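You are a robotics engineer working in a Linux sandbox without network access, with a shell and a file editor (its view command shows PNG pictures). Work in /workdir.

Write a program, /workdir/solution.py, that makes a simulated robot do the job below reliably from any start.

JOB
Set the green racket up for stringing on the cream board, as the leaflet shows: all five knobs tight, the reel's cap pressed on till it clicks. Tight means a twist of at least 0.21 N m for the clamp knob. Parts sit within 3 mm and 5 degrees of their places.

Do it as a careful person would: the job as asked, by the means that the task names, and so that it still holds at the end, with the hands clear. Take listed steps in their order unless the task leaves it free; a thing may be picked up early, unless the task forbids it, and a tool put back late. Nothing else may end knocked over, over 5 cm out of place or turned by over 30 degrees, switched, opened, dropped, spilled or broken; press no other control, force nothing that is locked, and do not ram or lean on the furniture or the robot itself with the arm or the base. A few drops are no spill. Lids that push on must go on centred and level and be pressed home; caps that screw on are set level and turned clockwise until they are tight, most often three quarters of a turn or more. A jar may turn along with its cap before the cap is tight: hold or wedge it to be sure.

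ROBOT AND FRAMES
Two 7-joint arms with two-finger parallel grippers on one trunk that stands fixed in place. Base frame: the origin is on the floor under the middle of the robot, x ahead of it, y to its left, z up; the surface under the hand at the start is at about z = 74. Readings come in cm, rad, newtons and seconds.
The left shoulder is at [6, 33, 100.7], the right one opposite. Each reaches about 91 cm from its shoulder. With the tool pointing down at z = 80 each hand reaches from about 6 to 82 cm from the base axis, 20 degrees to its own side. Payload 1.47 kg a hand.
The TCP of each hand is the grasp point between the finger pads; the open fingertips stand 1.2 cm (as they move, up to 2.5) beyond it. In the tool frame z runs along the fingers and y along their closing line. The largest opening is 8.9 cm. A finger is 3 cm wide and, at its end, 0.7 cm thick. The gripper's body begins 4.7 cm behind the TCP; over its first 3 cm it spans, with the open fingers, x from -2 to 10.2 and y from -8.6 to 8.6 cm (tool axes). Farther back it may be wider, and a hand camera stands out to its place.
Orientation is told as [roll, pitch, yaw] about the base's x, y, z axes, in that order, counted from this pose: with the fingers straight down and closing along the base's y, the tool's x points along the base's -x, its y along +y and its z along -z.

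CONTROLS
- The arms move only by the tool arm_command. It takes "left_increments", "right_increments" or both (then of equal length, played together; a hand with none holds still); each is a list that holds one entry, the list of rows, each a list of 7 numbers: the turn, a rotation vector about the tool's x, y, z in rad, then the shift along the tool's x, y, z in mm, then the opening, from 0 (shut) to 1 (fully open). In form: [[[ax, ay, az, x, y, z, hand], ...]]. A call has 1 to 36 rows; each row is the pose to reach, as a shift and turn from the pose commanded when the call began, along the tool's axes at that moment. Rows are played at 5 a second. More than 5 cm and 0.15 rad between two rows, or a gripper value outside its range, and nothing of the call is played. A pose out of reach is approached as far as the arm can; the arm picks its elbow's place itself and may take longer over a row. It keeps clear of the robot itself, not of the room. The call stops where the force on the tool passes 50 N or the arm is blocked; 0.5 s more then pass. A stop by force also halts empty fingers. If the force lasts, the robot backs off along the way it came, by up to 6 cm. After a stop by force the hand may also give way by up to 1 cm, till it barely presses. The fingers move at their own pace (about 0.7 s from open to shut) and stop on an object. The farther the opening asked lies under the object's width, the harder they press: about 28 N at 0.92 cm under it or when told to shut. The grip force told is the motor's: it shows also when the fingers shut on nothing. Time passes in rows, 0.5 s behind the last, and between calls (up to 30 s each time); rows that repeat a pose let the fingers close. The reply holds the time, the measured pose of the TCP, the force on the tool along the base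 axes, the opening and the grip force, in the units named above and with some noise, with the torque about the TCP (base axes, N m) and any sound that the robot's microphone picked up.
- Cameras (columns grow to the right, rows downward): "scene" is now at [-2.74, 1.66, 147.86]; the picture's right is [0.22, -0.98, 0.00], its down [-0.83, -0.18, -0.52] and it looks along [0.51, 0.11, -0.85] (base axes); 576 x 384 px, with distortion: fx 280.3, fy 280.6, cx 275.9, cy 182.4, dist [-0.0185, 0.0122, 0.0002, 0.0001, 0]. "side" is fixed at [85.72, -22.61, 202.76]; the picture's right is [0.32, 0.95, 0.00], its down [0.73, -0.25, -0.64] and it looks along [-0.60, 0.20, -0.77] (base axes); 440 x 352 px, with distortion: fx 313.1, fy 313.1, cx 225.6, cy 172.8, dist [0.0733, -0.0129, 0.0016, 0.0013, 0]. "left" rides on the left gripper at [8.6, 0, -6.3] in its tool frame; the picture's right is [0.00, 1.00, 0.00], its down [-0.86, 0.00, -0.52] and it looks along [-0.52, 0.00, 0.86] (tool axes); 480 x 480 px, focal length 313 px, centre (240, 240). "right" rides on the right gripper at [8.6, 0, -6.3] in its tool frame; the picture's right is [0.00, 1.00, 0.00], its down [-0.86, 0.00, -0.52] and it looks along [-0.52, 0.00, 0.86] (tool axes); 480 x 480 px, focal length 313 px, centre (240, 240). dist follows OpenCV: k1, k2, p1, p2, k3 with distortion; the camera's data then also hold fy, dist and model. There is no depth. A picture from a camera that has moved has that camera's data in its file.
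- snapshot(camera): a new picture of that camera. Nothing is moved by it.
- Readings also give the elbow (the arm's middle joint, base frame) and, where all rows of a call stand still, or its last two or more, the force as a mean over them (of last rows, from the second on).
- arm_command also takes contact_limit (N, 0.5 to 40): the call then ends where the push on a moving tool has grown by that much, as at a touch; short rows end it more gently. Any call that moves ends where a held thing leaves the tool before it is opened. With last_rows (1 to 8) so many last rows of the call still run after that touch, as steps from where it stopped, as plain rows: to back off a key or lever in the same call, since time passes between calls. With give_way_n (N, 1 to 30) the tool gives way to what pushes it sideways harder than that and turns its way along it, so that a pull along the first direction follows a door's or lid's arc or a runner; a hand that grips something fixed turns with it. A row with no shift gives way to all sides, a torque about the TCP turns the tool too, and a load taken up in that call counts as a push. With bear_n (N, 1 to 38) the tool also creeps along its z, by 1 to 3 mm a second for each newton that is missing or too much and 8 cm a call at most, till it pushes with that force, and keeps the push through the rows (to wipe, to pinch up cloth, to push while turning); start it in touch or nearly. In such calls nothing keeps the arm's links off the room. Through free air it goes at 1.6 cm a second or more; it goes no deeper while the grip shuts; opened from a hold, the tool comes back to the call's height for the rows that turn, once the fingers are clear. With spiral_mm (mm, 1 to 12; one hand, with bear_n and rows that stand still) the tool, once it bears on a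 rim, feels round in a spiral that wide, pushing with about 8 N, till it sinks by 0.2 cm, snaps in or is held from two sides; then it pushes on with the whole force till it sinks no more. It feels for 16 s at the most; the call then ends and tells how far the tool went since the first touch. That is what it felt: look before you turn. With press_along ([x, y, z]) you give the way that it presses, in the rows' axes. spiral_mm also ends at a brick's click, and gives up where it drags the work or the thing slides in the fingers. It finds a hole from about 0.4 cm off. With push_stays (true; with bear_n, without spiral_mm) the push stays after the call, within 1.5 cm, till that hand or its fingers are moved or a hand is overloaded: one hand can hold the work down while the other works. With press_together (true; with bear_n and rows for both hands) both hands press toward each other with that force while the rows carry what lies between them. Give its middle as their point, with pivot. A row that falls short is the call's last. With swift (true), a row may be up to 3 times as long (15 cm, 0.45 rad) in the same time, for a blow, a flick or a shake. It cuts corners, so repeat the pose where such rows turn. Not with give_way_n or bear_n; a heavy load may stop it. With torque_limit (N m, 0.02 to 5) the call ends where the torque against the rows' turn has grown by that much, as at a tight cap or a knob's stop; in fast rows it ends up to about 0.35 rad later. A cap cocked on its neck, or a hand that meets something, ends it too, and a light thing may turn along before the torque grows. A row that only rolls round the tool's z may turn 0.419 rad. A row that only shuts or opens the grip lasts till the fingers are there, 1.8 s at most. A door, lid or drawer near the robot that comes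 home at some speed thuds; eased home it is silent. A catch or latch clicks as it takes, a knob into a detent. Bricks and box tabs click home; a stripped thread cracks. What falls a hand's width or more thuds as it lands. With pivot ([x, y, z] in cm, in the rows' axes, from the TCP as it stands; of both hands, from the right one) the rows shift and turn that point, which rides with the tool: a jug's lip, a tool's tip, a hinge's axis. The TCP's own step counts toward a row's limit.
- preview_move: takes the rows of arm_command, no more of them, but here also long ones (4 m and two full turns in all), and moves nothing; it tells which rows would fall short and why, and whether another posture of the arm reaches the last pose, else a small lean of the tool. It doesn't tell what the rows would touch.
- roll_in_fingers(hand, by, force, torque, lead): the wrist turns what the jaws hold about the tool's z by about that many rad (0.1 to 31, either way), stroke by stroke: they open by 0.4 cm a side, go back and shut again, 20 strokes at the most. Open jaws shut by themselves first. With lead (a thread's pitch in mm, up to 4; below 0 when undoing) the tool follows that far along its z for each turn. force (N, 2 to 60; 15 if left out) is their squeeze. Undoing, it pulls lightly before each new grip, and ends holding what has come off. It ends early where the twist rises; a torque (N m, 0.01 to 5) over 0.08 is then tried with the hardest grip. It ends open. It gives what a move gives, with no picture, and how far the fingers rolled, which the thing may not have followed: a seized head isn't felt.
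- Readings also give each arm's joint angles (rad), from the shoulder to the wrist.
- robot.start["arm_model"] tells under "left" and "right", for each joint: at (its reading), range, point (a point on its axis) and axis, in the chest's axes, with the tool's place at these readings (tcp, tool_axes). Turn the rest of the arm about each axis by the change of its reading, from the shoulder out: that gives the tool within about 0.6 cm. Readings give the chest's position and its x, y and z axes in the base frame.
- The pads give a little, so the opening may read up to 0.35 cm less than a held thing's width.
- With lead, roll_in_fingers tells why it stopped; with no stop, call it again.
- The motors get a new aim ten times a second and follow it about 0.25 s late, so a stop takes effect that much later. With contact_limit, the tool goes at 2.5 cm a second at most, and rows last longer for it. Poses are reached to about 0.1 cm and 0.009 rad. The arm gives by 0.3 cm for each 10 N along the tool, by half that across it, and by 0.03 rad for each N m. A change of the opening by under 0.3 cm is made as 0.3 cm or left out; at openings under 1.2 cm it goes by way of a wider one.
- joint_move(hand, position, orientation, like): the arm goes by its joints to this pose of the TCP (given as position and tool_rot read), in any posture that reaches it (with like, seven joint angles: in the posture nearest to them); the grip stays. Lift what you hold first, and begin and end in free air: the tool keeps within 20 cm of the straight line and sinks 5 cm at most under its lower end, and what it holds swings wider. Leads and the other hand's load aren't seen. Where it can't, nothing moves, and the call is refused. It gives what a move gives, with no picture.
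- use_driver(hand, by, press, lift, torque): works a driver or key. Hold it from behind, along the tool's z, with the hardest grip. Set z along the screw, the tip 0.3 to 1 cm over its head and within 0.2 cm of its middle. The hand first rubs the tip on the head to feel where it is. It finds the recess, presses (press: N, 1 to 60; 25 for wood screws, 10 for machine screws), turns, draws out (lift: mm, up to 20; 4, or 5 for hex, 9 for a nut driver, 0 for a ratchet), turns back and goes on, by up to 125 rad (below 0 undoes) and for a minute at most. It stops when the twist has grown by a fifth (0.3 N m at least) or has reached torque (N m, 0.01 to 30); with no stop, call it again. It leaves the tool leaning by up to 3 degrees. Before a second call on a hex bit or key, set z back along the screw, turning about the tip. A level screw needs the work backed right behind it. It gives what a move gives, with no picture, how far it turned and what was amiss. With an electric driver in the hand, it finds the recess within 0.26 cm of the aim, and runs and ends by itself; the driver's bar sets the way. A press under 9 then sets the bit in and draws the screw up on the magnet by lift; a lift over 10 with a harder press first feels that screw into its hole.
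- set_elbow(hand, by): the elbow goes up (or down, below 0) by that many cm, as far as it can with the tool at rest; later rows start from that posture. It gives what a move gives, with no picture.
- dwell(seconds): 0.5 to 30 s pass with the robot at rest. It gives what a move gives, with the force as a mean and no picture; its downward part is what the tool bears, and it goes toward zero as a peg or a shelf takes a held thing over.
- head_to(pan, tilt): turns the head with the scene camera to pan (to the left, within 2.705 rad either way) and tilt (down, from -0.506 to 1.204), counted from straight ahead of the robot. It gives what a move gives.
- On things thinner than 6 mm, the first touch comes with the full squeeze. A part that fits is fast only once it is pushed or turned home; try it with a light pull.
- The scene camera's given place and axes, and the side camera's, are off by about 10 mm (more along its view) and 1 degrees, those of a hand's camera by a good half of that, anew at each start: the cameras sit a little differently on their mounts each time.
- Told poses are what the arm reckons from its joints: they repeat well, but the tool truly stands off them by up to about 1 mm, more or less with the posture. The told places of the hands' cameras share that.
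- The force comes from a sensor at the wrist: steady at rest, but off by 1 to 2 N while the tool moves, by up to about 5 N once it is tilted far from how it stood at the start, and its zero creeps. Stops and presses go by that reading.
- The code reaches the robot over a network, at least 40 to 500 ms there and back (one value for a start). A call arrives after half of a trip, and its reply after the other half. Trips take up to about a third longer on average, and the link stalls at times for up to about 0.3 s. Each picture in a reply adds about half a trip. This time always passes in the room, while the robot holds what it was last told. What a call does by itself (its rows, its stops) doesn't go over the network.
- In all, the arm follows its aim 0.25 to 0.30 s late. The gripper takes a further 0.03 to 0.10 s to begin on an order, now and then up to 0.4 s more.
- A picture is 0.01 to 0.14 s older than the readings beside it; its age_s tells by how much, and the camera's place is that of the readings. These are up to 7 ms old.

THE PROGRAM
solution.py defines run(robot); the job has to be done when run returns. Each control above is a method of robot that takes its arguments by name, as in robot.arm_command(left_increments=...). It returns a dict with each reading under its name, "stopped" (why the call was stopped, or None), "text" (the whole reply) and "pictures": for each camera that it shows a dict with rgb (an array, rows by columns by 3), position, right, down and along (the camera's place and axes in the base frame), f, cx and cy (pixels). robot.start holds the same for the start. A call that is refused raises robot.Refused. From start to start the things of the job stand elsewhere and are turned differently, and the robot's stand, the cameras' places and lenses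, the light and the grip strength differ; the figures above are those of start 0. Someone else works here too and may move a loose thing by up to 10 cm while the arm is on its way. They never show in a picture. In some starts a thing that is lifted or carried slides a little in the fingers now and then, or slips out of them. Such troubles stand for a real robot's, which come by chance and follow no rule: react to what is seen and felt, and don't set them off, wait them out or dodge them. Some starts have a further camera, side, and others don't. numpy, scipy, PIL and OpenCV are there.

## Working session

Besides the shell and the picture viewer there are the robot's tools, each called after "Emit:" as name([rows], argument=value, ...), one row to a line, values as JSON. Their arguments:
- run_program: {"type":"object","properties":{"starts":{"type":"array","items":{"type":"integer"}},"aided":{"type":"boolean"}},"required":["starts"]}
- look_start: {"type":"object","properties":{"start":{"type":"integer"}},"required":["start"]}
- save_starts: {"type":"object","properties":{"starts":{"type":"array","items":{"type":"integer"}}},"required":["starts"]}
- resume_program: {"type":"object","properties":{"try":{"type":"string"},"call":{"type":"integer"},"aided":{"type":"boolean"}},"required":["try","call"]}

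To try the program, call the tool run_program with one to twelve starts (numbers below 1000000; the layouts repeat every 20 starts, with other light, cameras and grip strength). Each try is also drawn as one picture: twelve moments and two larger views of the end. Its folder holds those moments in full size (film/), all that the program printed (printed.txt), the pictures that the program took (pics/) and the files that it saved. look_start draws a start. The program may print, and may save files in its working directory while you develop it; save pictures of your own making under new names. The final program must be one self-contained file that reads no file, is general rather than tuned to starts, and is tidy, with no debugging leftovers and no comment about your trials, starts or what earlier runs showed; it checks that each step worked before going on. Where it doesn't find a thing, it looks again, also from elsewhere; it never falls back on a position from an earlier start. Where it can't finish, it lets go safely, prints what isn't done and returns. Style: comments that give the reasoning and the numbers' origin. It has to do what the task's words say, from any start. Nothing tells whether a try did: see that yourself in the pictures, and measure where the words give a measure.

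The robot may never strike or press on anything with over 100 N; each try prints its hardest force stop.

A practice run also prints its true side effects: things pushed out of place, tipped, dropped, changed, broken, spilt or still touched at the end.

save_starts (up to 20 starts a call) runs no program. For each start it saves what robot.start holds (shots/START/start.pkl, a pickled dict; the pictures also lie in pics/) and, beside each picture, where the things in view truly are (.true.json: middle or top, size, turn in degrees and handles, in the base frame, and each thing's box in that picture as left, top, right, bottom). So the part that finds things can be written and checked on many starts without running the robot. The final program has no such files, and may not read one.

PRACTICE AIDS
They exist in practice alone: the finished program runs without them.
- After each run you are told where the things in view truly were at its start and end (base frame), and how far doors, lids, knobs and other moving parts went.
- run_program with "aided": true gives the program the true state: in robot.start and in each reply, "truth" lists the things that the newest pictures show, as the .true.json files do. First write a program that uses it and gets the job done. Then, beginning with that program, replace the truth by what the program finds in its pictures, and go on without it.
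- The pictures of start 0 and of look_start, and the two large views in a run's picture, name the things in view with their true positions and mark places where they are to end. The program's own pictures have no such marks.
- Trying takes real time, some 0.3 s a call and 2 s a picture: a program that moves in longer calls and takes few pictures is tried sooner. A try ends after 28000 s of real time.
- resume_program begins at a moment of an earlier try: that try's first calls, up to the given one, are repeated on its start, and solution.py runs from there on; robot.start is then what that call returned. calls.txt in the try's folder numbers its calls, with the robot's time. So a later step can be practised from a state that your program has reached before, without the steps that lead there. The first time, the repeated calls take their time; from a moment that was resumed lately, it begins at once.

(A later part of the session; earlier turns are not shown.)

Emit:
run_program(starts=[0,20,40,60,1,5,6,9,14,15,16,19], aided=true)

```text
start 0: the program ran to its end; ended at 168 s after 123 calls; force stops 0; side effects: none; picture: runs/013_start0/film.png
truly, at the start (base frame, cm): stringing board middle [37.3, 22.1, 78.3], turned -93.0 degrees; part-strung racket middle [56.5, 3.4, 77.1], turned -90.0 degrees; frame post middle [38.3, -9.1, 77.1], turned -90.0 degrees; clamp pad middle [23.8, -8.8, 75.3], turned -117.0 degrees; frame post middle [39.3, -14.8, 77.1], turned 134.0 degrees; clamp pad middle [26.7, -14.9, 75.3], turned -90.0 degrees; frame post middle [38.3, -20.7, 77.1], turned -90.0 degrees; clamp pad middle [24.3, -21.6, 75.3], turned 81.0 degrees; frame post middle [40.4, -32.7, 75.6], turned 171.0 degrees; clamp pad middle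 [33.4, -36.9, 74.5], turned -144.0 degrees; shaft saddle middle [56.3, 55.9, 77.0], turned -47.0 degrees; shaft bar middle [52.5, 63.0, 75.4], turned -90.0 degrees; string reel middle [29.7, 63.2, 75.5], turned 18.0 degrees; brake ring middle [47.4, 57.2, 75.2], turned -101.0 degrees; clamp knob middle [32.5, -9.1, 75.7], turned 90.0 degrees; clamp knob middle [32.5, -14.9, 75.7], turned 90.0 degrees
truly, at the end (base frame, cm): stringing board middle [37.3, 22.1, 78.3], turned -93.0 degrees; part-strung racket middle [56.5, 3.4, 77.1], turned -90.0 degrees; frame post middle [38.3, -9.1, 77.1], turned -90.0 degrees; clamp pad middle [23.8, -8.8, 75.3], turned -117.0 degrees; frame post middle [39.3, -14.8, 77.1], turned 134.0 degrees; clamp pad middle [26.7, -14.9, 75.3], turned -90.0 degrees; frame post middle [38.3, -20.7, 77.1], turned -90.0 degrees; clamp pad middle [24.3, -21.6, 75.3], turned 81.0 degrees; frame post middle [40.4, -32.7, 75.6], turned 171.0 degrees; clamp pad middle [33.4, -36.9, 74.5], turned -144.0 degrees; shaft saddle middle [56.3, 55.9, 77.0], turned -47.0 degrees; shaft bar middle [52.5, 63.0, 75.4], turned -90.0 degrees; string reel middle [45.0, 32.8, 77.6], turned 18.0 degrees; brake ring middle [45.0, 32.8, 79.5], turned -101.0 degrees; clamp knob middle [32.5, -9.1, 75.7], turned 90.0 degrees; clamp knob middle [32.5, -14.9, 75.7], turned 90.0 degrees
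done

start 20: the program crashed; ended at 106 s after 83 calls; force stops 0; side effects: cradle knob0 is still touched; picture: runs/013_start20/film.png
truly, at the start (base frame, cm): stringing board middle [37.3, 22.1, 78.3], turned -93.0 degrees; part-strung racket middle [56.5, 3.4, 77.1], turned -90.0 degrees; frame post middle [38.3, -9.1, 77.1], turned -90.0 degrees; clamp pad middle [23.8, -8.8, 75.3], turned -117.0 degrees; frame post middle [39.3, -14.8, 77.1], turned 134.0 degrees; clamp pad middle [26.7, -14.9, 75.3], turned -90.0 degrees; frame post middle [38.3, -20.7, 77.1], turned -90.0 degrees; clamp pad middle [24.3, -21.6, 75.3], turned 81.0 degrees; frame post middle [40.4, -32.7, 75.6], turned 171.0 degrees; clamp pad middle [33.4, -36.9, 74.5], turned -144.0 degrees; shaft saddle middle [56.3, 55.9, 77.0], turned -47.0 degrees; shaft bar middle [52.5, 63.0, 75.4], turned -90.0 degrees; string reel middle [29.7, 63.2, 75.5], turned 18.0 degrees; brake ring middle [47.4, 57.2, 75.2], turned -101.0 degrees; clamp knob middle [32.5, -9.1, 75.7], turned 90.0 degrees; clamp knob middle [32.5, -14.9, 75.7], turned 90.0 degrees
truly, at the end (base frame, cm): stringing board middle [37.3, 22.1, 78.3], turned -93.0 degrees; part-strung racket middle [56.5, 3.4, 77.1], turned -90.0 degrees; frame post middle [46.8, 3.6, 78.4], turned -61.0 degrees; clamp pad middle [23.9, -9.2, 75.3], turned -115.0 degrees; frame post middle [39.5, -14.8, 77.1], turned 135.0 degrees; clamp pad middle [28.4, -11.3, 75.3], turned -70.0 degrees; frame post middle [38.7, -20.7, 77.1], turned -89.0 degrees; clamp pad middle [24.7, -22.0, 75.3], turned 82.0 degrees; frame post middle [40.6, -34.1, 75.6], turned -179.0 degrees; clamp pad middle [33.4, -36.9, 74.5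], turned -144.0 degrees; shaft saddle middle [56.3, 55.9, 77.0], turned -47.0 degrees; shaft bar middle [52.5, 63.0, 75.4], turned -90.0 degrees; string reel middle [29.7, 63.2, 75.5], turned 18.0 degrees; brake ring middle [47.4, 57.2, 75.2], turned -101.0 degrees; clamp knob middle [32.4, -8.8, 75.7], turned 94.0 degrees; clamp knob middle [32.7, -15.0, 75.7], turned 91.0 degrees
Traceback (most recent call last):
  File "solution.py", line 605, in run
    if s%20==0: physics(robot,s//20)
                ~~~~~~~^^^^^^^^^^^^^
  File "solution.py", line 592, in physics
    held=pick(d,a,(32.5,-9.1),74.8,.6,3.1,np.pi,lean); z,T=put(d,a,S,6.0,held,np.pi+.5+1.3,'knob')
  File "solution.py", line 539, in pick
    T=tool_at(xy,base+h,yaw,pitch,w); a.set_fingers(w+1.6); d.travel(a,raised(T,1.2)); a.settle(raised(T,1.0)); a.line(T,.5,contact_limit=6); a.settle(T); a.set_fingers(0)
                                                                                                                                              ~~~~~~~~^^^
  File "solution.py", line 342, in settle
    self.glide(goal)
    ~~~~~~~~~~^^^^^^
  File "solution.py", line 338, in glide
    raise Trouble(f"the {self.side} arm was held up on its way")
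<run_path>.Trouble: the right arm was held up on its way

start 40: the program ran to its end; ended at 357 s after 179 calls; force stops 0; side effects: none; picture: runs/013_start40/film.png
truly, at the start (base frame, cm): stringing board middle [37.3, 22.1, 78.3], turned -93.0 degrees; part-strung racket middle [56.5, 3.4, 77.1], turned -91.0 degrees; frame post middle [38.3, -9.1, 77.1], turned -90.0 degrees; clamp pad middle [23.8, -8.8, 75.3], turned -117.0 degrees; frame post middle [39.3, -14.8, 77.1], turned 134.0 degrees; clamp pad middle [26.7, -14.9, 75.3], turned -90.0 degrees; frame post middle [38.3, -20.7, 77.1], turned -90.0 degrees; clamp pad middle [24.3, -21.6, 75.3], turned 81.0 degrees; frame post middle [40.4, -32.7, 75.6], turned 171.0 degrees; clamp pad middle [33.4, -36.9, 74.5], turned -144.0 degrees; shaft saddle middle [56.3, 55.9, 77.0], turned -47.0 degrees; shaft bar middle [52.5, 63.0, 75.4], turned -90.0 degrees; string reel middle [29.8, 63.2, 75.5], turned 18.0 degrees; brake ring middle [47.4, 57.2, 75.2], turned -101.0 degrees; clamp knob middle [32.5, -9.1, 75.7], turned 90.0 degrees; clamp knob middle [32.5, -14.9, 75.7], turned 90.0 degrees
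truly, at the end (base frame, cm): stringing board middle [37.2, 22.1, 78.3], turned -93.0 degrees; part-strung racket middle [56.5, 3.4, 77.1], turned -91.0 degrees; frame post middle [46.8, 3.6, 78.4], turned -61.0 degrees; clamp pad middle [23.8, -8.8, 75.3], turned -117.0 degrees; frame post middle [39.3, -14.8, 77.1], turned 134.0 degrees; clamp pad middle [46.7, 3.6, 81.2], turned -59.0 degrees; frame post middle [38.3, -20.7, 77.1], turned -90.0 degrees; clamp pad middle [24.3, -21.6, 75.3], turned 81.0 degrees; frame post middle [40.4, -32.7, 75.6], turned 171.0 degrees; clamp pad middle [33.4, -36.9, 74.5], turned -144.0 degrees; shaft saddle middle [56.3, 55.9, 77.0], turned -47.0 degrees; shaft bar middle [52.5, 63.0, 75.4], turned -90.0 degrees; string reel middle [29.8, 63.2, 75.5], turned 18.0 degrees; brake ring middle [47.4, 57.2, 75.2], turned -101.0 degrees; clamp knob middle [46.7, 3.5, 82.6], turned 175.0 degrees; clamp knob middle [32.5, -14.9, 75.7], turned 90.0 degrees
done

start 60: the program ran to its end; ended at 114 s after 74 calls; force stops 0; side effects: none; picture: runs/013_start60/film.png
truly, at the start (base frame, cm): stringing board middle [37.3, 22.1, 78.3], turned -93.0 degrees; part-strung racket middle [56.5, 3.4, 77.1], turned -90.0 degrees; frame post middle [38.3, -9.1, 77.1], turned -90.0 degrees; clamp pad middle [23.8, -8.8, 75.3], turned -117.0 degrees; frame post middle [39.3, -14.8, 77.1], turned 134.0 degrees; clamp pad middle [26.7, -14.9, 75.3], turned -90.0 degrees; frame post middle [38.3, -20.7, 77.1], turned -90.0 degrees; clamp pad middle [24.3, -21.6, 75.3], turned 81.0 degrees; frame post middle [40.4, -32.7, 75.6], turned 171.0 degrees; clamp pad middle [33.4, -36.9, 74.5], turned -144.0 degrees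; shaft saddle middle [56.3, 55.9, 77.0], turned -47.0 degrees; shaft bar middle [52.5, 63.0, 75.4], turned -90.0 degrees; string reel middle [29.7, 63.2, 75.5], turned 18.0 degrees; brake ring middle [47.4, 57.2, 75.2], turned -101.0 degrees; clamp knob middle [32.5, -9.1, 75.7], turned 90.0 degrees; clamp knob middle [32.5, -14.9, 75.7], turned 90.0 degrees
truly, at the end (base frame, cm): stringing board middle [37.3, 22.1, 78.3], turned -93.0 degrees; part-strung racket middle [56.5, 3.7, 77.1], turned -90.0 degrees; frame post middle [38.3, -9.1, 77.1], turned -90.0 degrees; clamp pad middle [23.8, -8.8, 75.3], turned -117.0 degrees; frame post middle [39.3, -14.8, 77.1], turned 134.0 degrees; clamp pad middle [26.7, -14.9, 75.3], turned -90.0 degrees; frame post middle [38.3, -20.7, 77.1], turned -90.0 degrees; clamp pad middle [24.3, -21.6, 75.3], turned 81.0 degrees; frame post middle [40.4, -32.7, 75.6], turned 171.0 degrees; clamp pad middle [33.4, -36.9, 74.5], turned -144.0 degrees; shaft saddle middle [56.3, 55.9, 77.0], turned -47.0 degrees; shaft bar middle [52.5, 63.0, 75.4], turned -90.0 degrees; string reel middle [29.7, 63.2, 75.5], turned 18.0 degrees; brake ring middle [47.4, 57.2, 75.2], turned -101.0 degrees; clamp knob middle [32.5, -9.1, 75.7], turned 90.0 degrees; clamp knob middle [32.5, -14.9, 75.7], turned 90.0 degrees
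done

start 1: the program ran to its end; ended at 116 s after 90 calls; force stops 0; side effects: none; picture: runs/013_start1/film.png
truly, at the start (base frame, cm): stringing board middle [60.6, 13.1, 78.3], turned -87.0 degrees; part-strung racket middle [79.1, -3.6, 77.1], turned -90.0 degrees; frame post middle [63.3, -19.1, 77.1], turned -90.0 degrees; clamp pad middle [48.4, -16.3, 75.2], turned 178.0 degrees; frame post middle [63.3, -24.9, 77.1], turned -90.0 degrees; clamp pad middle [53.6, -45.0, 74.5], turned 27.0 degrees; frame post middle [63.3, -30.7, 77.1], turned -90.0 degrees; clamp pad middle [51.3, -21.9, 75.3], turned 71.0 degrees; frame post middle [63.3, -36.5, 77.1], turned -90.0 degrees; clamp pad middle [48.8, -28.8, 75.3], turned -38.0 degrees; shaft saddle middle [81.3, 61.5, 77.0], turned 66.0 degrees; shaft bar middle [77.5, 53.0, 75.4], turned -90.0 degrees; string reel middle [72.7, 45.5, 76.3], turned -176.0 degrees; brake ring middle [57.3, 54.4, 74.4], turned -107.0 degrees; clamp knob middle [57.5, -19.1, 75.7], turned 90.0 degrees; clamp knob middle [57.5, -24.9, 75.7], turned 90.0 degrees
truly, at the end (base frame, cm): stringing board middle [60.6, 13.1, 78.3], turned -87.0 degrees; part-strung racket middle [79.1, -3.6, 77.1], turned -90.0 degrees; frame post middle [63.3, -19.1, 77.1], turned -90.0 degrees; clamp pad middle [48.4, -16.3, 75.2], turned 178.0 degrees; frame post middle [63.3, -24.9, 77.1], turned -90.0 degrees; clamp pad middle [53.6, -45.0, 74.5], turned 27.0 degrees; frame post middle [63.3, -30.7, 77.1], turned -90.0 degrees; clamp pad middle [51.3, -21.9, 75.3], turned 71.0 degrees; frame post middle [63.3, -36.5, 77.1], turned -90.0 degrees; clamp pad middle [48.8, -28.8, 75.3], turned -38.0 degrees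; shaft saddle middle [81.3, 61.5, 77.0], turned 66.0 degrees; shaft bar middle [77.5, 53.0, 75.4], turned -90.0 degrees; string reel middle [72.7, 45.5, 76.3], turned -176.0 degrees; brake ring middle [57.3, 54.4, 74.4], turned -107.0 degrees; clamp knob middle [57.5, -19.1, 75.7], turned 90.0 degrees; clamp knob middle [57.5, -24.9, 75.7], turned 90.0 degrees
done 115.8

start 5: the program ran to its end; ended at 170 s after 128 calls; force stops 0; side effects: none; picture: runs/013_start5/film.png
truly, at the start (base frame, cm): stringing board middle [46.5, 8.0, 78.3], turned -90.0 degrees; part-strung racket middle [66.0, -12.1, 77.1], turned -90.0 degrees; frame post middle [48.3, -24.1, 77.1], turned -90.0 degrees; clamp pad middle [36.3, -21.5, 75.3], turned -60.0 degrees; frame post middle [52.8, -30.2, 76.7], turned -105.0 degrees; clamp pad middle [45.8, -49.5, 74.5], turned -169.0 degrees; frame post middle [48.3, -35.7, 77.1], turned -90.0 degrees; clamp pad middle [35.0, -30.4, 75.3], turned -116.0 degrees; frame post middle [48.3, -41.5, 77.1], turned -90.0 degrees; clamp pad middle [36.6, -44.9, 75.2], turned -137.0 degrees; shaft saddle middle [56.6, 59.4, 76.9], turned -60.0 degrees; shaft bar middle [62.5, 48.0, 75.4], turned -90.0 degrees; string reel middle [43.0, 43.5, 75.5], turned 149.0 degrees; brake ring middle [42.8, 51.6, 74.4], turned -27.0 degrees; clamp knob middle [43.3, -20.1, 75.3], turned -121.0 degrees; clamp knob middle [42.5, -29.9, 75.7], turned 90.0 degrees
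truly, at the end (base frame, cm): stringing board middle [46.5, 8.0, 78.3], turned -90.0 degrees; part-strung racket middle [66.0, -12.1, 77.1], turned -90.0 degrees; frame post middle [48.3, -24.1, 77.1], turned -90.0 degrees; clamp pad middle [36.3, -21.5, 75.3], turned -60.0 degrees; frame post middle [52.8, -30.2, 76.7], turned -105.0 degrees; clamp pad middle [45.8, -49.5, 74.5], turned -169.0 degrees; frame post middle [48.3, -35.7, 77.1], turned -90.0 degrees; clamp pad middle [35.0, -30.4, 75.3], turned -116.0 degrees; frame post middle [48.3, -41.5, 77.1], turned -90.0 degrees; clamp pad middle [36.6, -44.9, 75.2], turned -137.0 degrees; shaft saddle middle [56.6, 59.4, 76.9], turned -60.0 degrees; shaft bar middle [62.5, 48.0, 75.4], turned -90.0 degrees; string reel middle [43.0, 43.5, 75.5], turned 149.0 degrees; brake ring middle [42.8, 51.6, 74.4], turned -27.0 degrees; clamp knob middle [43.3, -20.1, 75.3], turned -121.0 degrees; clamp knob middle [42.5, -29.9, 75.7], turned 90.0 degrees
done 170.3

start 6: the program ran to its end; ended at 129 s after 99 calls; force stops 0; side effects: none; picture: runs/013_start6/film.png
truly, at the start (base frame, cm): stringing board middle [42.4, 23.1, 78.3], turned -90.0 degrees; part-strung racket middle [61.3, 1.7, 77.1], turned -88.0 degrees; frame post middle [43.3, -9.1, 77.1], turned -90.0 degrees; clamp pad middle [29.7, -7.8, 75.3], turned -131.0 degrees; frame post middle [43.3, -14.9, 77.1], turned -90.0 degrees; clamp pad middle [36.4, -33.8, 74.5], turned -101.0 degrees; frame post middle [43.3, -20.7, 77.1], turned -90.0 degrees; clamp pad middle [44.0, -33.9, 74.5], turned 87.0 degrees; frame post middle [43.3, -26.5, 77.1], turned -90.0 degrees; clamp pad middle [29.1, -21.0, 75.3], turned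 -78.0 degrees; shaft saddle middle [54.7, 71.6, 77.0], turned -94.0 degrees; shaft bar middle [58.2, 61.9, 75.4], turned -89.0 degrees; string reel middle [36.7, 59.3, 75.5], turned 9.0 degrees; brake ring middle [55.1, 56.7, 75.2], turned 37.0 degrees; clamp knob middle [35.5, -5.2, 75.3], turned -15.0 degrees; clamp knob middle [37.5, -14.9, 75.7], turned 90.0 degrees
truly, at the end (base frame, cm): stringing board middle [42.4, 23.1, 78.3], turned -90.0 degrees; part-strung racket middle [61.3, 1.7, 77.1], turned -88.0 degrees; frame post middle [43.3, -9.1, 77.1], turned -90.0 degrees; clamp pad middle [29.7, -7.8, 75.3], turned -131.0 degrees; frame post middle [43.3, -14.9, 77.1], turned -90.0 degrees; clamp pad middle [36.4, -33.8, 74.5], turned -101.0 degrees; frame post middle [43.3, -20.7, 77.1], turned -90.0 degrees; clamp pad middle [44.0, -33.9, 74.5], turned 87.0 degrees; frame post middle [43.3, -26.5, 77.1], turned -90.0 degrees; clamp pad middle [29.1, -21.0, 75.3], turned -78.0 degrees; shaft saddle middle [54.7, 71.6, 77.0], turned -94.0 degrees; shaft bar middle [58.2, 61.9, 75.4], turned -89.0 degrees; string reel middle [36.7, 59.3, 75.5], turned 9.0 degrees; brake ring middle [55.1, 56.7, 75.2], turned 37.0 degrees; clamp knob middle [35.5, -5.2, 75.3], turned -15.0 degrees; clamp knob middle [37.5, -14.9, 75.7], turned 90.0 degrees
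done 128.5

start 9: the program ran to its end; ended at 140 s after 108 calls; force stops 0; side effects: none; picture: runs/013_start9/film.png
truly, at the start (base frame, cm): stringing board middle [34.4, 18.2, 78.3], turned -91.0 degrees; part-strung racket middle [56.0, -2.1, 77.1], turned -90.0 degrees; frame post middle [36.9, -14.7, 77.1], turned -87.0 degrees; clamp pad middle [23.2, -16.3, 75.3], turned -142.0 degrees; frame post middle [37.2, -20.5, 77.1], turned -87.0 degrees; clamp pad middle [25.3, -24.0, 75.3], turned -92.0 degrees; frame post middle [40.6, -28.5, 77.1], turned -28.0 degrees; clamp pad middle [24.3, -38.2, 74.5], turned -141.0 degrees; frame post middle [34.6, -31.5, 77.1], turned 172.0 degrees; clamp pad middle [39.2, -40.4, 74.5], turned 160.0 degrees; shaft saddle middle [42.8, 65.7, 77.0], turned -9.0 degrees; shaft bar middle [53.1, 58.6, 75.4], turned -86.0 degrees; string reel middle [41.8, 51.3, 76.1], turned 151.0 degrees; brake ring middle [29.3, 54.4, 74.4], turned 115.0 degrees; clamp knob middle [31.4, -38.1, 75.5], turned 9.0 degrees; clamp knob middle [31.4, -20.8, 75.7], turned 93.0 degrees
truly, at the end (base frame, cm): stringing board middle [34.4, 18.2, 78.3], turned -91.0 degrees; part-strung racket middle [56.0, -2.1, 77.1], turned -90.0 degrees; frame post middle [36.9, -14.7, 77.1], turned -87.0 degrees; clamp pad middle [23.2, -16.3, 75.3], turned -142.0 degrees; frame post middle [37.2, -20.5, 77.1], turned -87.0 degrees; clamp pad middle [25.3, -24.0, 75.3], turned -92.0 degrees; frame post middle [40.6, -28.5, 77.1], turned -28.0 degrees; clamp pad middle [24.3, -38.2, 74.5], turned -141.0 degrees; frame post middle [34.6, -31.5, 77.1], turned 172.0 degrees; clamp pad middle [39.2, -40.4, 74.5], turned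 160.0 degrees; shaft saddle middle [42.8, 65.7, 77.0], turned -9.0 degrees; shaft bar middle [53.1, 58.6, 75.4], turned -86.0 degrees; string reel middle [41.8, 51.3, 76.1], turned 151.0 degrees; brake ring middle [29.3, 54.4, 74.4], turned 115.0 degrees; clamp knob middle [31.4, -38.1, 75.5], turned 9.0 degrees; clamp knob middle [31.4, -20.8, 75.7], turned 93.0 degrees
done 139.8

start 14: the program ran to its end; ended at 175 s after 107 calls; force stops 0; side effects: none; picture: runs/013_start14/film.png
truly, at the start (base frame, cm): stringing board middle [59.0, 13.3, 78.3], turned -89.0 degrees; part-strung racket middle [81.0, -7.1, 77.1], turned -90.0 degrees; frame post middle [63.3, -19.1, 77.1], turned -90.0 degrees; clamp pad middle [50.4, -16.6, 75.3], turned -104.0 degrees; frame post middle [63.3, -24.9, 77.1], turned -90.0 degrees; clamp pad middle [67.2, -47.8, 74.5], turned 61.0 degrees; frame post middle [63.3, -30.7, 77.1], turned -90.0 degrees; clamp pad middle [48.9, -22.6, 75.3], turned -110.0 degrees; frame post middle [67.7, -39.4, 76.7], turned -168.0 degrees; clamp pad middle [54.2, -47.0, 74.5], turned 91.0 degrees; shaft saddle middle [76.8, 64.3, 76.9], turned 157.0 degrees; shaft bar middle [77.5, 53.0, 75.4], turned -90.0 degrees; string reel middle [66.3, 48.7, 76.2], turned -70.0 degrees; brake ring middle [78.2, 30.1, 74.4], turned -36.0 degrees; clamp knob middle [57.5, -19.1, 75.7], turned 90.0 degrees; clamp knob middle [57.5, -24.9, 75.7], turned 90.0 degrees
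truly, at the end (base frame, cm): stringing board middle [59.0, 13.3, 78.3], turned -89.0 degrees; part-strung racket middle [81.0, -7.1, 77.1], turned -90.0 degrees; frame post middle [63.3, -19.1, 77.1], turned -90.0 degrees; clamp pad middle [50.4, -16.6, 75.3], turned -104.0 degrees; frame post middle [63.3, -24.9, 77.1], turned -90.0 degrees; clamp pad middle [67.2, -47.8, 74.5], turned 61.0 degrees; frame post middle [63.3, -30.7, 77.1], turned -90.0 degrees; clamp pad middle [48.9, -22.6, 75.3], turned -110.0 degrees; frame post middle [67.7, -39.4, 76.7], turned -168.0 degrees; clamp pad middle [54.2, -47.0, 74.5], turned 91.0 degrees; shaft saddle middle [76.8, 64.3, 76.9], turned 157.0 degrees; shaft bar middle [77.5, 53.0, 75.4], turned -90.0 degrees; string reel middle [66.3, 48.7, 76.2], turned -70.0 degrees; brake ring middle [78.2, 30.1, 74.4], turned -36.0 degrees; clamp knob middle [57.5, -19.1, 75.7], turned 90.0 degrees; clamp knob middle [57.5, -24.9, 75.7], turned 90.0 degrees
done 174.7

start 15: the program ran to its end; ended at 167 s after 120 calls; force stops 0; side effects: none; picture: runs/013_start15/film.png
truly, at the start (base frame, cm): stringing board middle [45.5, 17.7, 78.3], turned -91.0 degrees; part-strung racket middle [66.1, -2.1, 77.1], turned -90.0 degrees; frame post middle [47.3, -13.3, 77.1], turned -89.0 degrees; clamp pad middle [35.1, -18.6, 75.3], turned -14.0 degrees; frame post middle [48.8, -23.4, 77.1], turned -54.0 degrees; clamp pad middle [40.0, -40.3, 74.5], turned -4.0 degrees; frame post middle [46.3, -36.8, 76.3], turned 63.0 degrees; clamp pad middle [32.3, -23.9, 75.2], turned -179.0 degrees; frame post middle [53.9, -29.6, 75.6], turned 77.0 degrees; clamp pad middle [35.9, -30.9, 75.3], turned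 -89.0 degrees; shaft saddle middle [46.7, 52.8, 76.2], turned -71.0 degrees; shaft bar middle [63.4, 58.3, 75.4], turned -90.0 degrees; string reel middle [57.3, 49.3, 76.3], turned 48.0 degrees; brake ring middle [38.9, 48.3, 74.4], turned -63.0 degrees; clamp knob middle [41.5, -13.4, 75.7], turned 91.0 degrees; clamp knob middle [41.6, -19.2, 75.7], turned 91.0 degrees
truly, at the end (base frame, cm): stringing board middle [45.5, 17.7, 78.3], turned -91.0 degrees; part-strung racket middle [66.1, -2.1, 77.1], turned -90.0 degrees; frame post middle [47.3, -13.3, 77.1], turned -89.0 degrees; clamp pad middle [35.1, -18.6, 75.3], turned -14.0 degrees; frame post middle [48.8, -23.4, 77.1], turned -54.0 degrees; clamp pad middle [40.0, -40.3, 74.5], turned -4.0 degrees; frame post middle [46.3, -36.8, 76.3], turned 63.0 degrees; clamp pad middle [32.3, -23.9, 75.2], turned -179.0 degrees; frame post middle [53.9, -29.6, 75.6], turned 77.0 degrees; clamp pad middle [35.9, -30.9, 75.3], turned -89.0 degrees; shaft saddle middle [46.7, 52.8, 76.2], turned -71.0 degrees; shaft bar middle [63.4, 58.3, 75.4], turned -90.0 degrees; string reel middle [57.3, 49.3, 76.3], turned 48.0 degrees; brake ring middle [38.9, 48.3, 74.4], turned -63.0 degrees; clamp knob middle [41.5, -13.4, 75.7], turned 91.0 degrees; clamp knob middle [41.6, -19.2, 75.7], turned 91.0 degrees
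done 166.7

start 16: the program ran to its end; ended at 163 s after 111 calls; force stops 0; side effects: none; picture: runs/013_start16/film.png
truly, at the start (base frame, cm): stringing board middle [46.8, 22.3, 78.3], turned -90.0 degrees; part-strung racket middle [66.0, 2.9, 77.1], turned -90.0 degrees; frame post middle [48.3, -9.1, 77.1], turned -90.0 degrees; clamp pad middle [35.1, -29.1, 75.3], turned -163.0 degrees; frame post middle [48.3, -14.9, 77.1], turned -90.0 degrees; clamp pad middle [33.2, -10.5, 75.2], turned -111.0 degrees; frame post middle [40.8, -8.3, 77.1], turned -164.0 degrees; clamp pad middle [37.4, -22.5, 75.3], turned 86.0 degrees; frame post middle [55.0, -30.6, 75.6], turned -103.0 degrees; clamp pad middle [37.4, -37.5, 74.5], turned -166.0 degrees; shaft saddle middle [40.2, 53.8, 76.2], turned 115.0 degrees; shaft bar middle [63.2, 66.0, 75.4], turned -85.0 degrees; string reel middle [57.3, 57.8, 76.3], turned -85.0 degrees; brake ring middle [64.1, 40.8, 74.4], turned -6.0 degrees; clamp knob middle [45.4, -31.9, 74.9], turned 68.0 degrees; clamp knob middle [42.5, -14.9, 75.7], turned 90.0 degrees
truly, at the end (base frame, cm): stringing board middle [46.8, 22.3, 78.3], turned -90.0 degrees; part-strung racket middle [66.0, 2.9, 77.1], turned -90.0 degrees; frame post middle [48.3, -9.1, 77.1], turned -90.0 degrees; clamp pad middle [35.1, -29.1, 75.3], turned -163.0 degrees; frame post middle [48.3, -14.9, 77.1], turned -90.0 degrees; clamp pad middle [33.2, -10.5, 75.2], turned -111.0 degrees; frame post middle [40.8, -8.3, 77.1], turned -164.0 degrees; clamp pad middle [37.4, -22.5, 75.3], turned 86.0 degrees; frame post middle [55.0, -30.6, 75.6], turned -103.0 degrees; clamp pad middle [37.4, -37.5, 74.5], turned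 -166.0 degrees; shaft saddle middle [40.2, 53.8, 76.2], turned 115.0 degrees; shaft bar middle [63.2, 66.0, 75.4], turned -85.0 degrees; string reel middle [57.3, 57.8, 76.3], turned -85.0 degrees; brake ring middle [64.1, 40.8, 74.4], turned -6.0 degrees; clamp knob middle [45.4, -31.9, 74.9], turned 68.0 degrees; clamp knob middle [42.5, -14.9, 75.7], turned 90.0 degrees
done 163.3

start 19: the program ran to its end; ended at 130 s after 94 calls; force stops 0; side effects: none; picture: runs/013_start19/film.png
truly, at the start (base frame, cm): stringing board middle [62.7, 13.5, 78.3], turned -88.0 degrees; part-strung racket middle [81.0, -7.1, 77.1], turned -90.0 degrees; frame post middle [63.3, -19.1, 77.1], turned -90.0 degrees; clamp pad middle [47.7, -20.5, 75.0], turned 19.0 degrees; frame post middle [63.3, -24.9, 77.1], turned -90.0 degrees; clamp pad middle [52.5, -29.3, 75.3], turned 96.0 degrees; frame post middle [66.4, -29.8, 77.1], turned -168.0 degrees; clamp pad middle [55.2, -44.9, 74.5], turned -5.0 degrees; frame post middle [66.4, -38.8, 77.1], turned 44.0 degrees; clamp pad middle [48.3, -37.5, 75.2], turned 11.0 degrees; shaft saddle middle [80.5, 62.6, 77.0], turned 148.0 degrees; shaft bar middle [77.5, 53.0, 75.4], turned -90.0 degrees; string reel middle [67.5, 44.7, 76.3], turned 169.0 degrees; brake ring middle [71.1, 63.3, 75.2], turned -127.0 degrees; clamp knob middle [57.5, -19.1, 75.7], turned 90.0 degrees; clamp knob middle [57.5, -24.9, 75.7], turned 90.0 degrees
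truly, at the end (base frame, cm): stringing board middle [62.7, 13.5, 78.3], turned -88.0 degrees; part-strung racket middle [81.0, -7.1, 77.1], turned -90.0 degrees; frame post middle [63.3, -19.1, 77.1], turned -90.0 degrees; clamp pad middle [47.7, -20.5, 75.0], turned 19.0 degrees; frame post middle [63.3, -24.9, 77.1], turned -90.0 degrees; clamp pad middle [52.5, -29.3, 75.3], turned 96.0 degrees; frame post middle [66.4, -29.8, 77.1], turned -168.0 degrees; clamp pad middle [55.2, -44.9, 74.5], turned -5.0 degrees; frame post middle [66.4, -38.8, 77.1], turned 44.0 degrees; clamp pad middle [48.3, -37.5, 75.2], turned 11.0 degrees; shaft saddle middle [80.5, 62.6, 77.0], turned 148.0 degrees; shaft bar middle [77.5, 53.0, 75.4], turned -90.0 degrees; string reel middle [67.5, 44.7, 76.3], turned 169.0 degrees; brake ring middle [71.1, 63.3, 75.2], turned -127.0 degrees; clamp knob middle [57.5, -19.1, 75.7], turned 90.0 degrees; clamp knob middle [57.5, -24.9, 75.7], turned 90.0 degrees
done 129.5
```

```bash
cd /workdir; for s in 1 5 6 9 14 15 16 19; do echo == $s; cat runs/013_start$s/log.txt; done
```

```text
== 1
first [61.14  1.78 76.1 ] 0.79
no view lb 2.6
left 5 [61.321  1.879 76.098] 0.0503 [ 0.38 -0.13  0.61] [ 0.002 -0.007 -0.01 ] 0.87 24.9
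no view rb 2.6
right 5 [61.195  1.976 76.119] 0.0527 [0.32 0.14 0.71] [ 0.005  0.005 -0.001] 0.89 76.0
no view rr -2.3
no view rr 2.3
== 5
first [45.55 -2.8  76.1 ] 1.0
left 6 [46.485 -3.224 76.14 ] 0.0009 [ 0.   -0.79  1.12] [ 0.008 -0.003  0.007] 0.86 30.5
right 6 [46.52  -3.232 76.142] 0.0015 [-0.56  0.05 -0.58] [ 0.006  0.007 -0.009] 0.87 99.0
== 6
first [42.15 12.33 76.1 ] 0.86
left 6 [42.467 11.831 76.094] 0.0066 [ 0.16 -0.43  0.26] [0.002 0.003 0.003] 0.88 30.8
right 6 [42.391 11.829 76.111] 0.0071 [ 0.37 -0.12  0.4 ] [-0.014  0.006  0.002] 0.86 84.3
== 9
first [34.13  6.44 76.1 ] 0.87
left 6 [34.255  6.929 76.141] -0.0062 [-0.38 -0.06 -0.32] [-0.005 -0.002 -0.004] 0.85 30.5
right 6 [34.267  6.923 76.12 ] -0.0092 [-0.14 -0.24 -0.5 ] [-0.005  0.007  0.019] 0.86 97.8
== 14
first [58.43  2.13 76.1 ] 0.98
no view lb 2.6
left 5 [59.238  1.932 76.079] 0.0177 [-0.51 -0.73 -0.33] [ 0.002  0.007 -0.001] 0.86 30.8
no view lc1_ -2.1
no view lc1_ 2.1
no view rb 2.6
right 5 [59.199  2.013 76.13 ] 0.0188 [ 0.24 -0.19  0.26] [ 0.005  0.011 -0.001] 0.88 117.9
== 15
first [44.07  6.89 76.1 ] 0.99
left 6 [45.319  6.464 76.169] -0.0202 [-0.13 -0.81 -0.73] [ 0.009 -0.002 -0.006] 0.87 32.2
right 6 [45.272  6.47  76.152] -0.0197 [ 0.18  0.71 -0.73] [-0.004  0.003  0.002] 0.87 93.2
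== 16
first [46.65 11.08 76.1 ] 0.98
left 6 [46.791 11.012 76.121] 0.0015 [-0.29 -0.04 -0.23] [ 0.003  0.007 -0.008] 0.88 33.2
right 6 [46.805 10.963 76.215] 0.0014 [-0.    0.27  0.6 ] [ 0.003  0.001 -0.002] 0.86 97.1
== 19
first [63.82  2.69 76.1 ] 0.74
no view lb 2.6
left 5 [63.057  2.221 76.145] 0.037 [ 0.59  0.03 -1.38] [-0.012  0.006 -0.003] 0.87 26.9
no view lr -2.3
no view lr 2.3
no view rb 2.6
right 5 [62.989  2.338 76.133] 0.0394 [0.09 0.28 0.22] [-0.002  0.002 -0.002] 0.85 71.8
no view rr -2.3
no view rr 2.3
```

```bash
cd /workdir; for s in 0 20 60; do echo == $s; cut -c1-260 runs/013_start$s/log.txt; done; echo == 40;  cut -c1-200 runs/013_start40/log.txt
```

```text
== 0
first [36.27 10.22 76.1 ] 0.87
left 6 [36.741 10.899 76.131] -0.0482 [-0.31  0.14  0.36] [ 0.006 -0.011  0.   ] 0.86 30.9
reel bottom -0.02 seat 0 54.3 [44.99 32.85 79.01] F [-0.1 -0.4  0.3] T [ 0.07 -0.03  0.01] w 5.62 27.9 stopped in row 24 (left hand): the force on the tool changed by as muc {}
ring bottom 2.92 seat 3 85.3 [45.03 32.75 81.74] F [ 0.3 -0.1  0.9] T [0.04 0.09 0.  ] w 2.77 28.3 stopped in row 12 (left hand): the force on the tool changed by as muc {}
cap bottom 4.93 seat 3.9 116.1 [45.04 32.78 83.89] F [-0.1  0.   0. ] T [ 0.    0.06 -0.01] w 1.81 27.9 stopped in row 5 (left hand): the force on the tool changed by as much {}
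bear 4 z 4.03 118.4 [45.04 32.75 82.99] F [-0.5 -0.2  0.6] T [ 0.02 -0.03  0.  ] w 1.81 27.9  {}

bear 8 z 4.01 120.6 [45.04 32.75 82.97] F [-4.4  0.   9.5] T [0.04 0.06 0.  ] w 1.81 28.4  {}

bear 14 z 4.00 122.9 [45.05 32.75 82.96] F [-6.8  0.1 14. ] T [0.05 0.09 0.01] w 1.81 27.4  {}

bear 20 z 3.99 125.1 [45.05 32.75 82.95] F [-10.    0.   20.7] T [0.07 0.18 0.01] w 1.81 28.6  {}

bear 28 z 3.57 127.4 [45.05 32.74 82.53] F [-12.4   0.3  27.4] T [0.03 0.44 0.01] w 1.81 27.7  {}

bear 36 z 3.56 129.6 [45.05 32.74 82.52] F [-16.5   0.3  36. ] T [0.06 0.54 0.01] w 1.81 28.3  {}
clock: 129.6
left_position: [45.05, 32.74, 82.52]
left_tool_rot: [-0.004, 0.005, 1.57]
left_ft_force: [-16.5, 0.3, 36.0]
left_mean force: [-16.34, 0.28, 35.44]
left_torque: [0.06, 0.54, 0.01]
left_grip_width: 1.81
left_grip_force: 28.3
left_joint angles: [0.026, -0.014, -0.023, 2.519, 0.007, 0.634, 
tip 150.5 [44.95 32.73 84.57] F [-0.1  0.   0.8] T [0.02 0.01 0.01] w 0.0 21.8 stopped in row 5 (left hand): the force on the tool changed by as much {}
tip 10 152.7 [44.97 32.73 84.55] F [-4.2  0.2  9.5] T [0.02 0.12 0.01] w 0.0 22.1  {}
tip 20 155.0 [45.02 32.72 84.46] F [-8.7  0.1 18.2] T [0.07 0.23 0.02] w 0.0 22.4  {'heard': 'snap'}
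tip 30 157.3 [45.04 32.72 84.44] F [-14.9   0.3  31.3] T [0.07 0.41 0.02] w 0.0 21.7  {}
tip 38 159.5 [45.05 32.72 84.43] F [-17.4   1.   39.1] T [0.06 0.45 0.01] w 0.0 22.1  {}
== 20
first [36.5  10.63 76.1 ] 0.86
right 6 [36.697 10.882 76.095] -0.0504 [0.4  0.55 0.07] [ 0.003 -0.005 -0.   ] 0.87 32.0
post bottom -0.00 seat 0 62.0 [46.76  3.57 80.46] F [-0.1  0.1  0.7] T [-0.04  0.02  0.  ] w 3.4 21.3 stopped in row 30 (right hand): the force on the tool changed by as mu {}
pad bottom 5.50 seat 4.6 92.0 [46.96  3.77 84.99] F [-0.4  0.4  0.7] T [-0.1  -0.03  0.  ] w 0.0 15.8 stopped in row 8 (right hand): the force on the tool changed by as muc {}
== 60
first [50.09  6.71 76.1 ] 0.28
right 6 [48.021  7.283 75.039] -0.1026 [-2.74 -2.9   0.01] [-0.101  0.087 -0.058] 0.1 36.8
racket 50.6 [55.75  4.98 78.68] F [ 0.6 -0.4  1.1] T [ 0.16  0.06 -0.04] w 0.72 21.3  {}
up 54.5 [55.76  5.04 86.66] F [ 0.2 -0.5 -0.1] T [0.04 0.13 0.  ] w 0.72 20.7  {}
[([56.4, 3.5, 85.1], -90.0, 0, [66.8, 21.7, 2.4])]
down 60.9 [55.8   5.01 78.67] F [0.9 0.7 3.2] T [0.26 0.1  0.04] w 0.72 20.9  {}
racket 77.2 [56.51  4.17 78.6 ] F [ 0.4 -0.4  0.3] T [ 0.11 -0.02 -0.01] w 0.72 20.7  {}
up 81.1 [56.41  4.19 86.68] F [ 0.3  0.1 -0.8] T [-0.05 -0.01  0.03] w 0.72 21.0  {}
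[([56.3, 3.5, 85.2], -90.0, 0, [66.8, 21.7, 2.4])]
down 88.2 [56.52  4.24 78.59] F [0.2 0.  0.1] T [ 0.02 -0.07  0.02] w 0.72 20.7 stopped in row 6 (right hand): the force on the tool changed by as muc {}
racket 101.1 [55.93  4.35 78.67] F [-0.4 -0.9  0.5] T [ 0.27 -0.02  0.08] w 0.72 20.5  {}
up 105.0 [55.96  4.39 86.64] F [ 0.  -0.5 -0.3] T [0.04 0.01 0.03] w 0.72 20.7  {}
[([56.5, 3.6, 85.1], -90.0, 0, [66.8, 21.7, 2.4])]
down 111.3 [56.02  4.46 78.64] F [-0.3 -0.4  3.3] T [0.01 0.   0.01] w 0.72 21.1  {}
== 40
first [36.65 10.76 76.1 ] 0.87
right 6 [36.632 10.893 76.14 ] -0.0503 [ 0.33 -0.34 -0.62] [-0.005 -0.001  0.009] 0.87 37.6
post bottom -0.02 seat 0 73.6 [46.22  3.31 80.38] F [-0.1  0.3  0. ] T [-0.04  0.01 -0.01] w 3.4 19.8 stopped in row 30 (right hand): the force on the tool changed by as mu {}
pad bottom 6.28 seat 4.6 99.9 [46.14  3.35 85.47] F [ 0.2 -0.6 -0.8] T [-0.01 -0.04 -0.01] w 3.15 20.0 stopped in row 5 (right hand): the force on the tool changed by as muc {}
knob bottom 6.24 seat 6.0 131.8 [46.85  2.94 85.43] F [0.4 0.  0.2] T [-0.03  0.05  0.  ] w 3.15 20.2 stopped in row 4 (right hand): the force on the tool changed by as muc {}
stroke 0 2.4 z 6.18 136.5 [46.2   3.95 85.37] F [-1.1 -0.3  3. ] T [-0.1   0.04  0.02] w 3.15 20.2  {}
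pull z 6.18 138.6 [46.2   3.95 85.37] F [-0.3  0.3 -0.9] T [-0.01 -0.03 -0.02] w 3.15 20.1 stopped in row 6 (right hand): the force on the tool changed by as muc {}
back z 6.18 142.8 [46.19  3.93 85.37] F [ 3.8  3.9 -2.7] T [ 0.08 -0.06  0.01] w 3.15 19.6  {}
stroke 1 4.8 z 6.18 155.6 [46.1   3.98 85.37] F [2.  2.3 0.7] T [ 0.05 -0.15  0.05] w 3.15 19.9  {}
stroke 2 7.2 z 6.10 168.2 [46.15  3.94 85.29] F [-0.3  2.3  2.2] T [0.03 0.02 0.04] w 3.12 19.7  {}
stroke 3 9.6 z 5.97 180.7 [46.15  3.96 85.17] F [-3.3 -0.7 -0.3] T [ 0.03 -0.04  0.01] w 3.12 19.5  {}
stroke 4 12.0 z 6.00 193.0 [46.17  3.94 85.19] F [-3.6 -0.6  0.2] T [ 0.   -0.02  0.  ] w 3.08 20.5  {}
stroke 5 14.4 z 5.96 205.4 [46.21  3.9  85.15] F [-0.2  1.7  2.4] T [-0.04 -0.01  0.03] w 3.04 20.2  {}
stroke 6 16.8 z 5.88 217.7 [46.15  3.95 85.07] F [-3.7 -1.1  0.2] T [ 0.01 -0.02  0.  ] w 2.96 20.2  {}
stroke 7 19.2 z 5.85 229.8 [46.12  3.96 85.04] F [-4.4 -1.5  0.3] T [ 0.04 -0.11  0.  ] w 2.93 19.5  {}
stroke 8 21.6 z 5.75 242.4 [46.12  3.97 84.94] F [-2.8  0.2  0. ] T [-0.03 -0.04  0.01] w 2.93 19.9  {}
stroke 9 24.0 z 5.72 254.9 [46.12  3.98 84.91] F [-3.4 -0.7 -0.4] T [0.23 0.   0.02] w 2.93 19.7  {}
stroke 10 26.4 z 5.74 267.8 [46.13  3.97 84.93] F [-4.   0.2  0.7] T [-0.03  0.02 -0.01] w 2.93 19.8  {}
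stroke 11 28.8 z 5.62 279.9 [46.13  3.97 84.81] F [-3.2  0.1 -0.2] T [-0.06  0.04  0.01] w 2.96 19.9  {}
stroke 12 31.2 z 5.56 292.1 [46.11  3.96 84.75] F [-1.2  2.7  0. ] T [0.22 0.11 0.03] w 2.93 19.5  {}
stroke 13 33.6 z 5.53 304.3 [46.16  3.94 84.72] F [-1.7  1.   0. ] T [ 0.25  0.04 -0.02] w 2.96 20.1  {}
stroke 14 36.0 z 5.53 316.4 [46.13  3.97 84.72] F [-3.6  0.2 -0.4] T [0.32 0.04 0.01] w 2.96 20.0  {}
stroke 15 38.1 z 5.52 328.3 [46.07  3.72 84.71] F [-0.7  0.9 -0.4] T [-0.14  0.06 -0.24] w 2.93 20.1 stopped in row 18 (right hand): the torque grew by the amount asked; t {}
rest 329.7 [46.07  3.72 84.71] F [ 1.1  1.3 -0.5] T [-0.23  0.03 -0.11] w 2.93 20.0  {}
more 0 330.7 [46.07  3.8  84.7 ] F [ 0.6  0.3 -0.5] T [-0.04 -0.06  0.37] w 2.93 19.8  {}
more 1 331.8 [46.12  3.86 84.7 ] F [1.1 0.6 1.3] T [-0.07  0.07  0.46] w 2.96 19.8  {}
more 2 332.8 [46.14  3.96 84.69] F [-0.4  2.5  2.1] T [-0.03  0.    0.38] w 3.04 19.3  {}
more 3 333.9 [46.24  3.97 84.66] F [0.9 3.9 1.4] T [ 0.02 -0.01  0.33] w 3.12 20.1  {}
more 4 335.0 [46.39  3.93 84.66] F [1.6 1.5 1.7] T [ 0.02 -0.02  0.21] w 3.15 19.6  {}
more 5 336.1 [46.33  4.07 84.66] F [2.1 1.7 1.8] T [ 0.   -0.05  0.16] w 3.12 19.3  {}
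more 6 337.1 [46.32  4.27 84.65] F [2.9 4.1 1.2] T [ 0.01 -0.01  0.16] w 3.08 19.8  {}
more 7 338.1 [46.45  4.28 84.68] F [4.3 6.9 0.2] T [ 0.17 -0.11  0.06] w 2.96 19.4  {}
more 8 339.2 [46.49  4.18 84.68] F [ 4.9  8.  -0.4] T [0.12 0.08 0.45] w 2.96 19.9  {}
more 9 340.3 [46.63  4.01 84.65] F [2.3 3.9 1.3] T [0.09 0.04 0.36] w 3.08 19.8  {}
more 10 341.3 [46.7   3.87 84.65] F [2.1 0.4 2.6] T [-0.04  0.01  0.33] w 3.12 19.6  {}
more 11 342.4 [46.73  4.05 84.65] F [-1.  -3.8  4.7] T [-0.09  0.02  0.21] w 3.15 19.4  {}
more 12 343.4 [46.84  4.18 84.67] F [ 0.6 -2.1  3.4] T [-0.06 -0.01  0.14] w 3.12 19.8  {}
more 13 344.5 [46.95  4.29 84.64] F [2.2 0.6 2.3] T [0.03 0.05 0.06] w 3.04 19.9  {}
```

View /workdir/runs/013_start20/film.png

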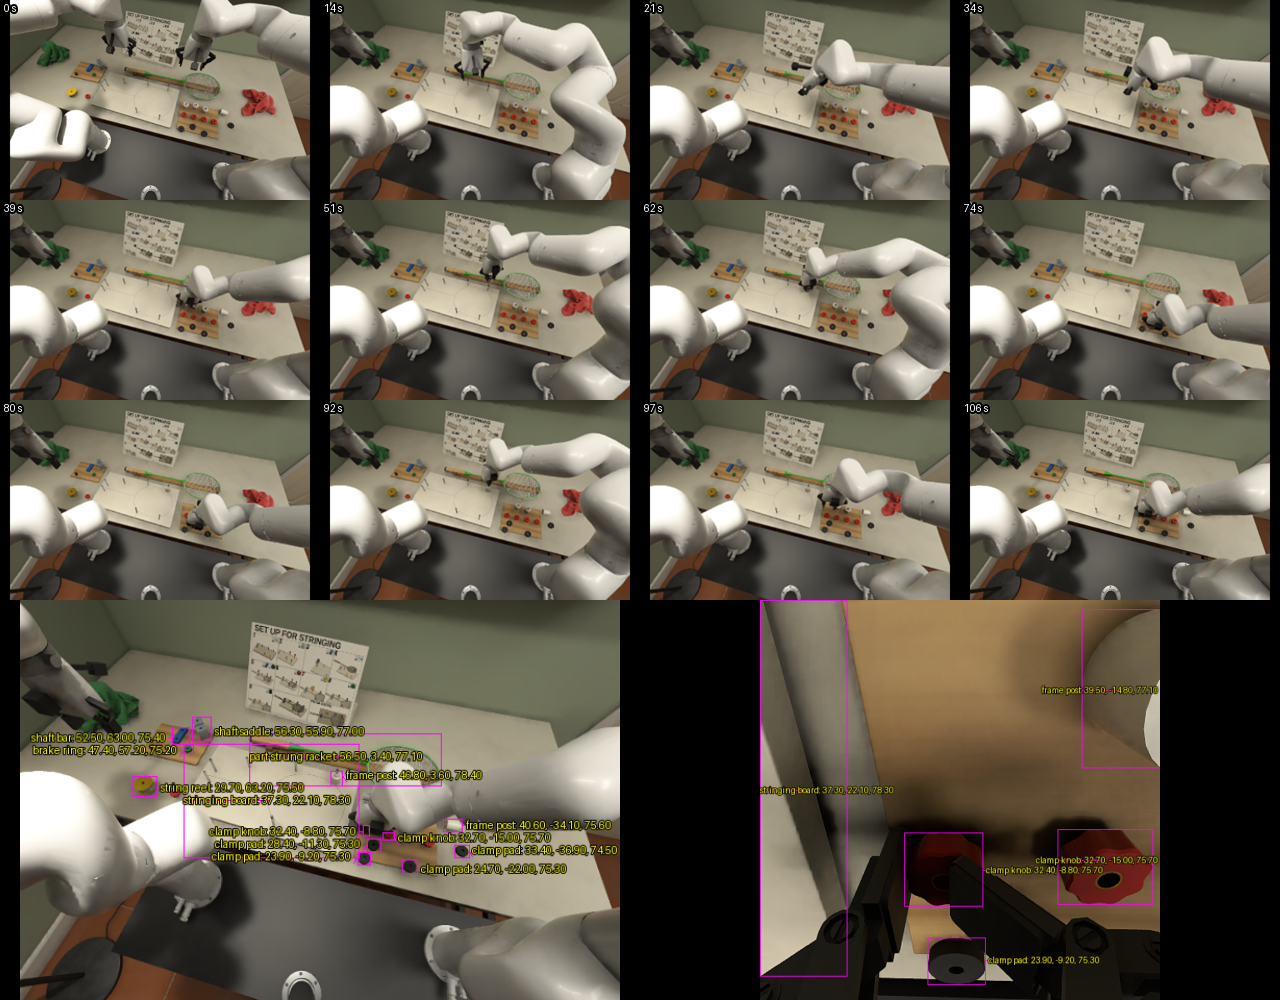

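```bash
cd /workdir; tail -42 runs/013_start20/calls.txt | tr '\n' ';'; ls runs/013_start20/pics runs/013_start20/film; python3 - <<'E'
import cv2,glob,numpy as np
f=sorted(glob.glob('runs/013_start20/pics/*right.png'))[-2:]
g=sorted(glob.glob('runs/013_start20/film/*.png')); print(g)
ims=[cv2.imread(x) for x in f]
gs=[cv2.resize(cv2.imread(x)[120:300,250:490],(480,360),interpolation=cv2.INTER_CUBIC) for x in g[6:12]]
top=np.hstack(ims+[ims[0]*0]); cv2.imwrite('v/a.png',np.vstack([top,np.hstack(gs[:3]),np.hstack(gs[3:])]))
E
```

```text
42 52.6 s arm_command;43 53.5 s arm_command;44 54.3 s arm_command;45 55.1 s arm_command;46 62.0 s arm_command;47 63.3 s arm_command;48 64.3 s arm_command;49 65.3 s arm_command;50 66.2 s arm_command;51 68.1 s joint_move;52 69.3 s arm_command;53 70.2 s arm_command;54 71.4 s arm_command;55 72.2 s arm_command;56 73.6 s arm_command;57 74.5 s arm_command;58 75.3 s arm_command;59 76.1 s arm_command;60 77.0 s arm_command;61 80.0 s arm_command;62 81.4 s arm_command;63 82.2 s arm_command;64 84.3 s joint_move;65 85.4 s dwell;66 85.5 s snapshot;67 87.2 s arm_command;68 88.9 s arm_command;69 89.7 s arm_command;70 92.0 s arm_command;71 93.4 s arm_command;72 94.4 s arm_command;73 95.5 s arm_command;74 97.2 s joint_move;75 98.4 s arm_command;76 99.5 s arm_command;77 100.4 s arm_command;78 101.2 s arm_command;79 102.0 s arm_command;80 102.9 s arm_command;81 104.1 s arm_command;82 104.9 s arm_command;83 106.4 s arm_command;runs/013_start20/film:
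00_0s.png
01_14s.png
02_21s.png
03_34s.png
04_39s.png
05_51s.png
06_62s.png
07_74s.png
08_80s.png
09_92s.png
10_97s.png
11_106s.png

runs/013_start20/pics:
000_left.json
000_left.png
000_right.json
000_right.png
000_scene.json
000_scene.png
000_side.json
000_side.png
005_left.json
005_left.png
010_right.json
010_right.png
013_right.json
013_right.png
017_right.json
017_right.png
020_right.json
020_right.png
024_right.json
024_right.png
027_right.json
027_right.png
048_right.json
048_right.png
079_right.json
079_right.png
['runs/013_start20/film/00_0s.png', 'runs/013_start20/film/01_14s.png', 'runs/013_start20/film/02_21s.png', 'runs/013_start20/film/03_34s.png', 'runs/013_start20/film/04_39s.png', 'runs/013_start20/film/05_51s.png', 'runs/013_start20/film/06_62s.png', 'runs/013_start20/film/07_74s.png', 'runs/013_start20/film/08_80s.png', 'runs/013_start20/film/09_92s.png', 'runs/013_start20/film/10_97s.png', 'runs/013_start20/film/11_106s.png']
```

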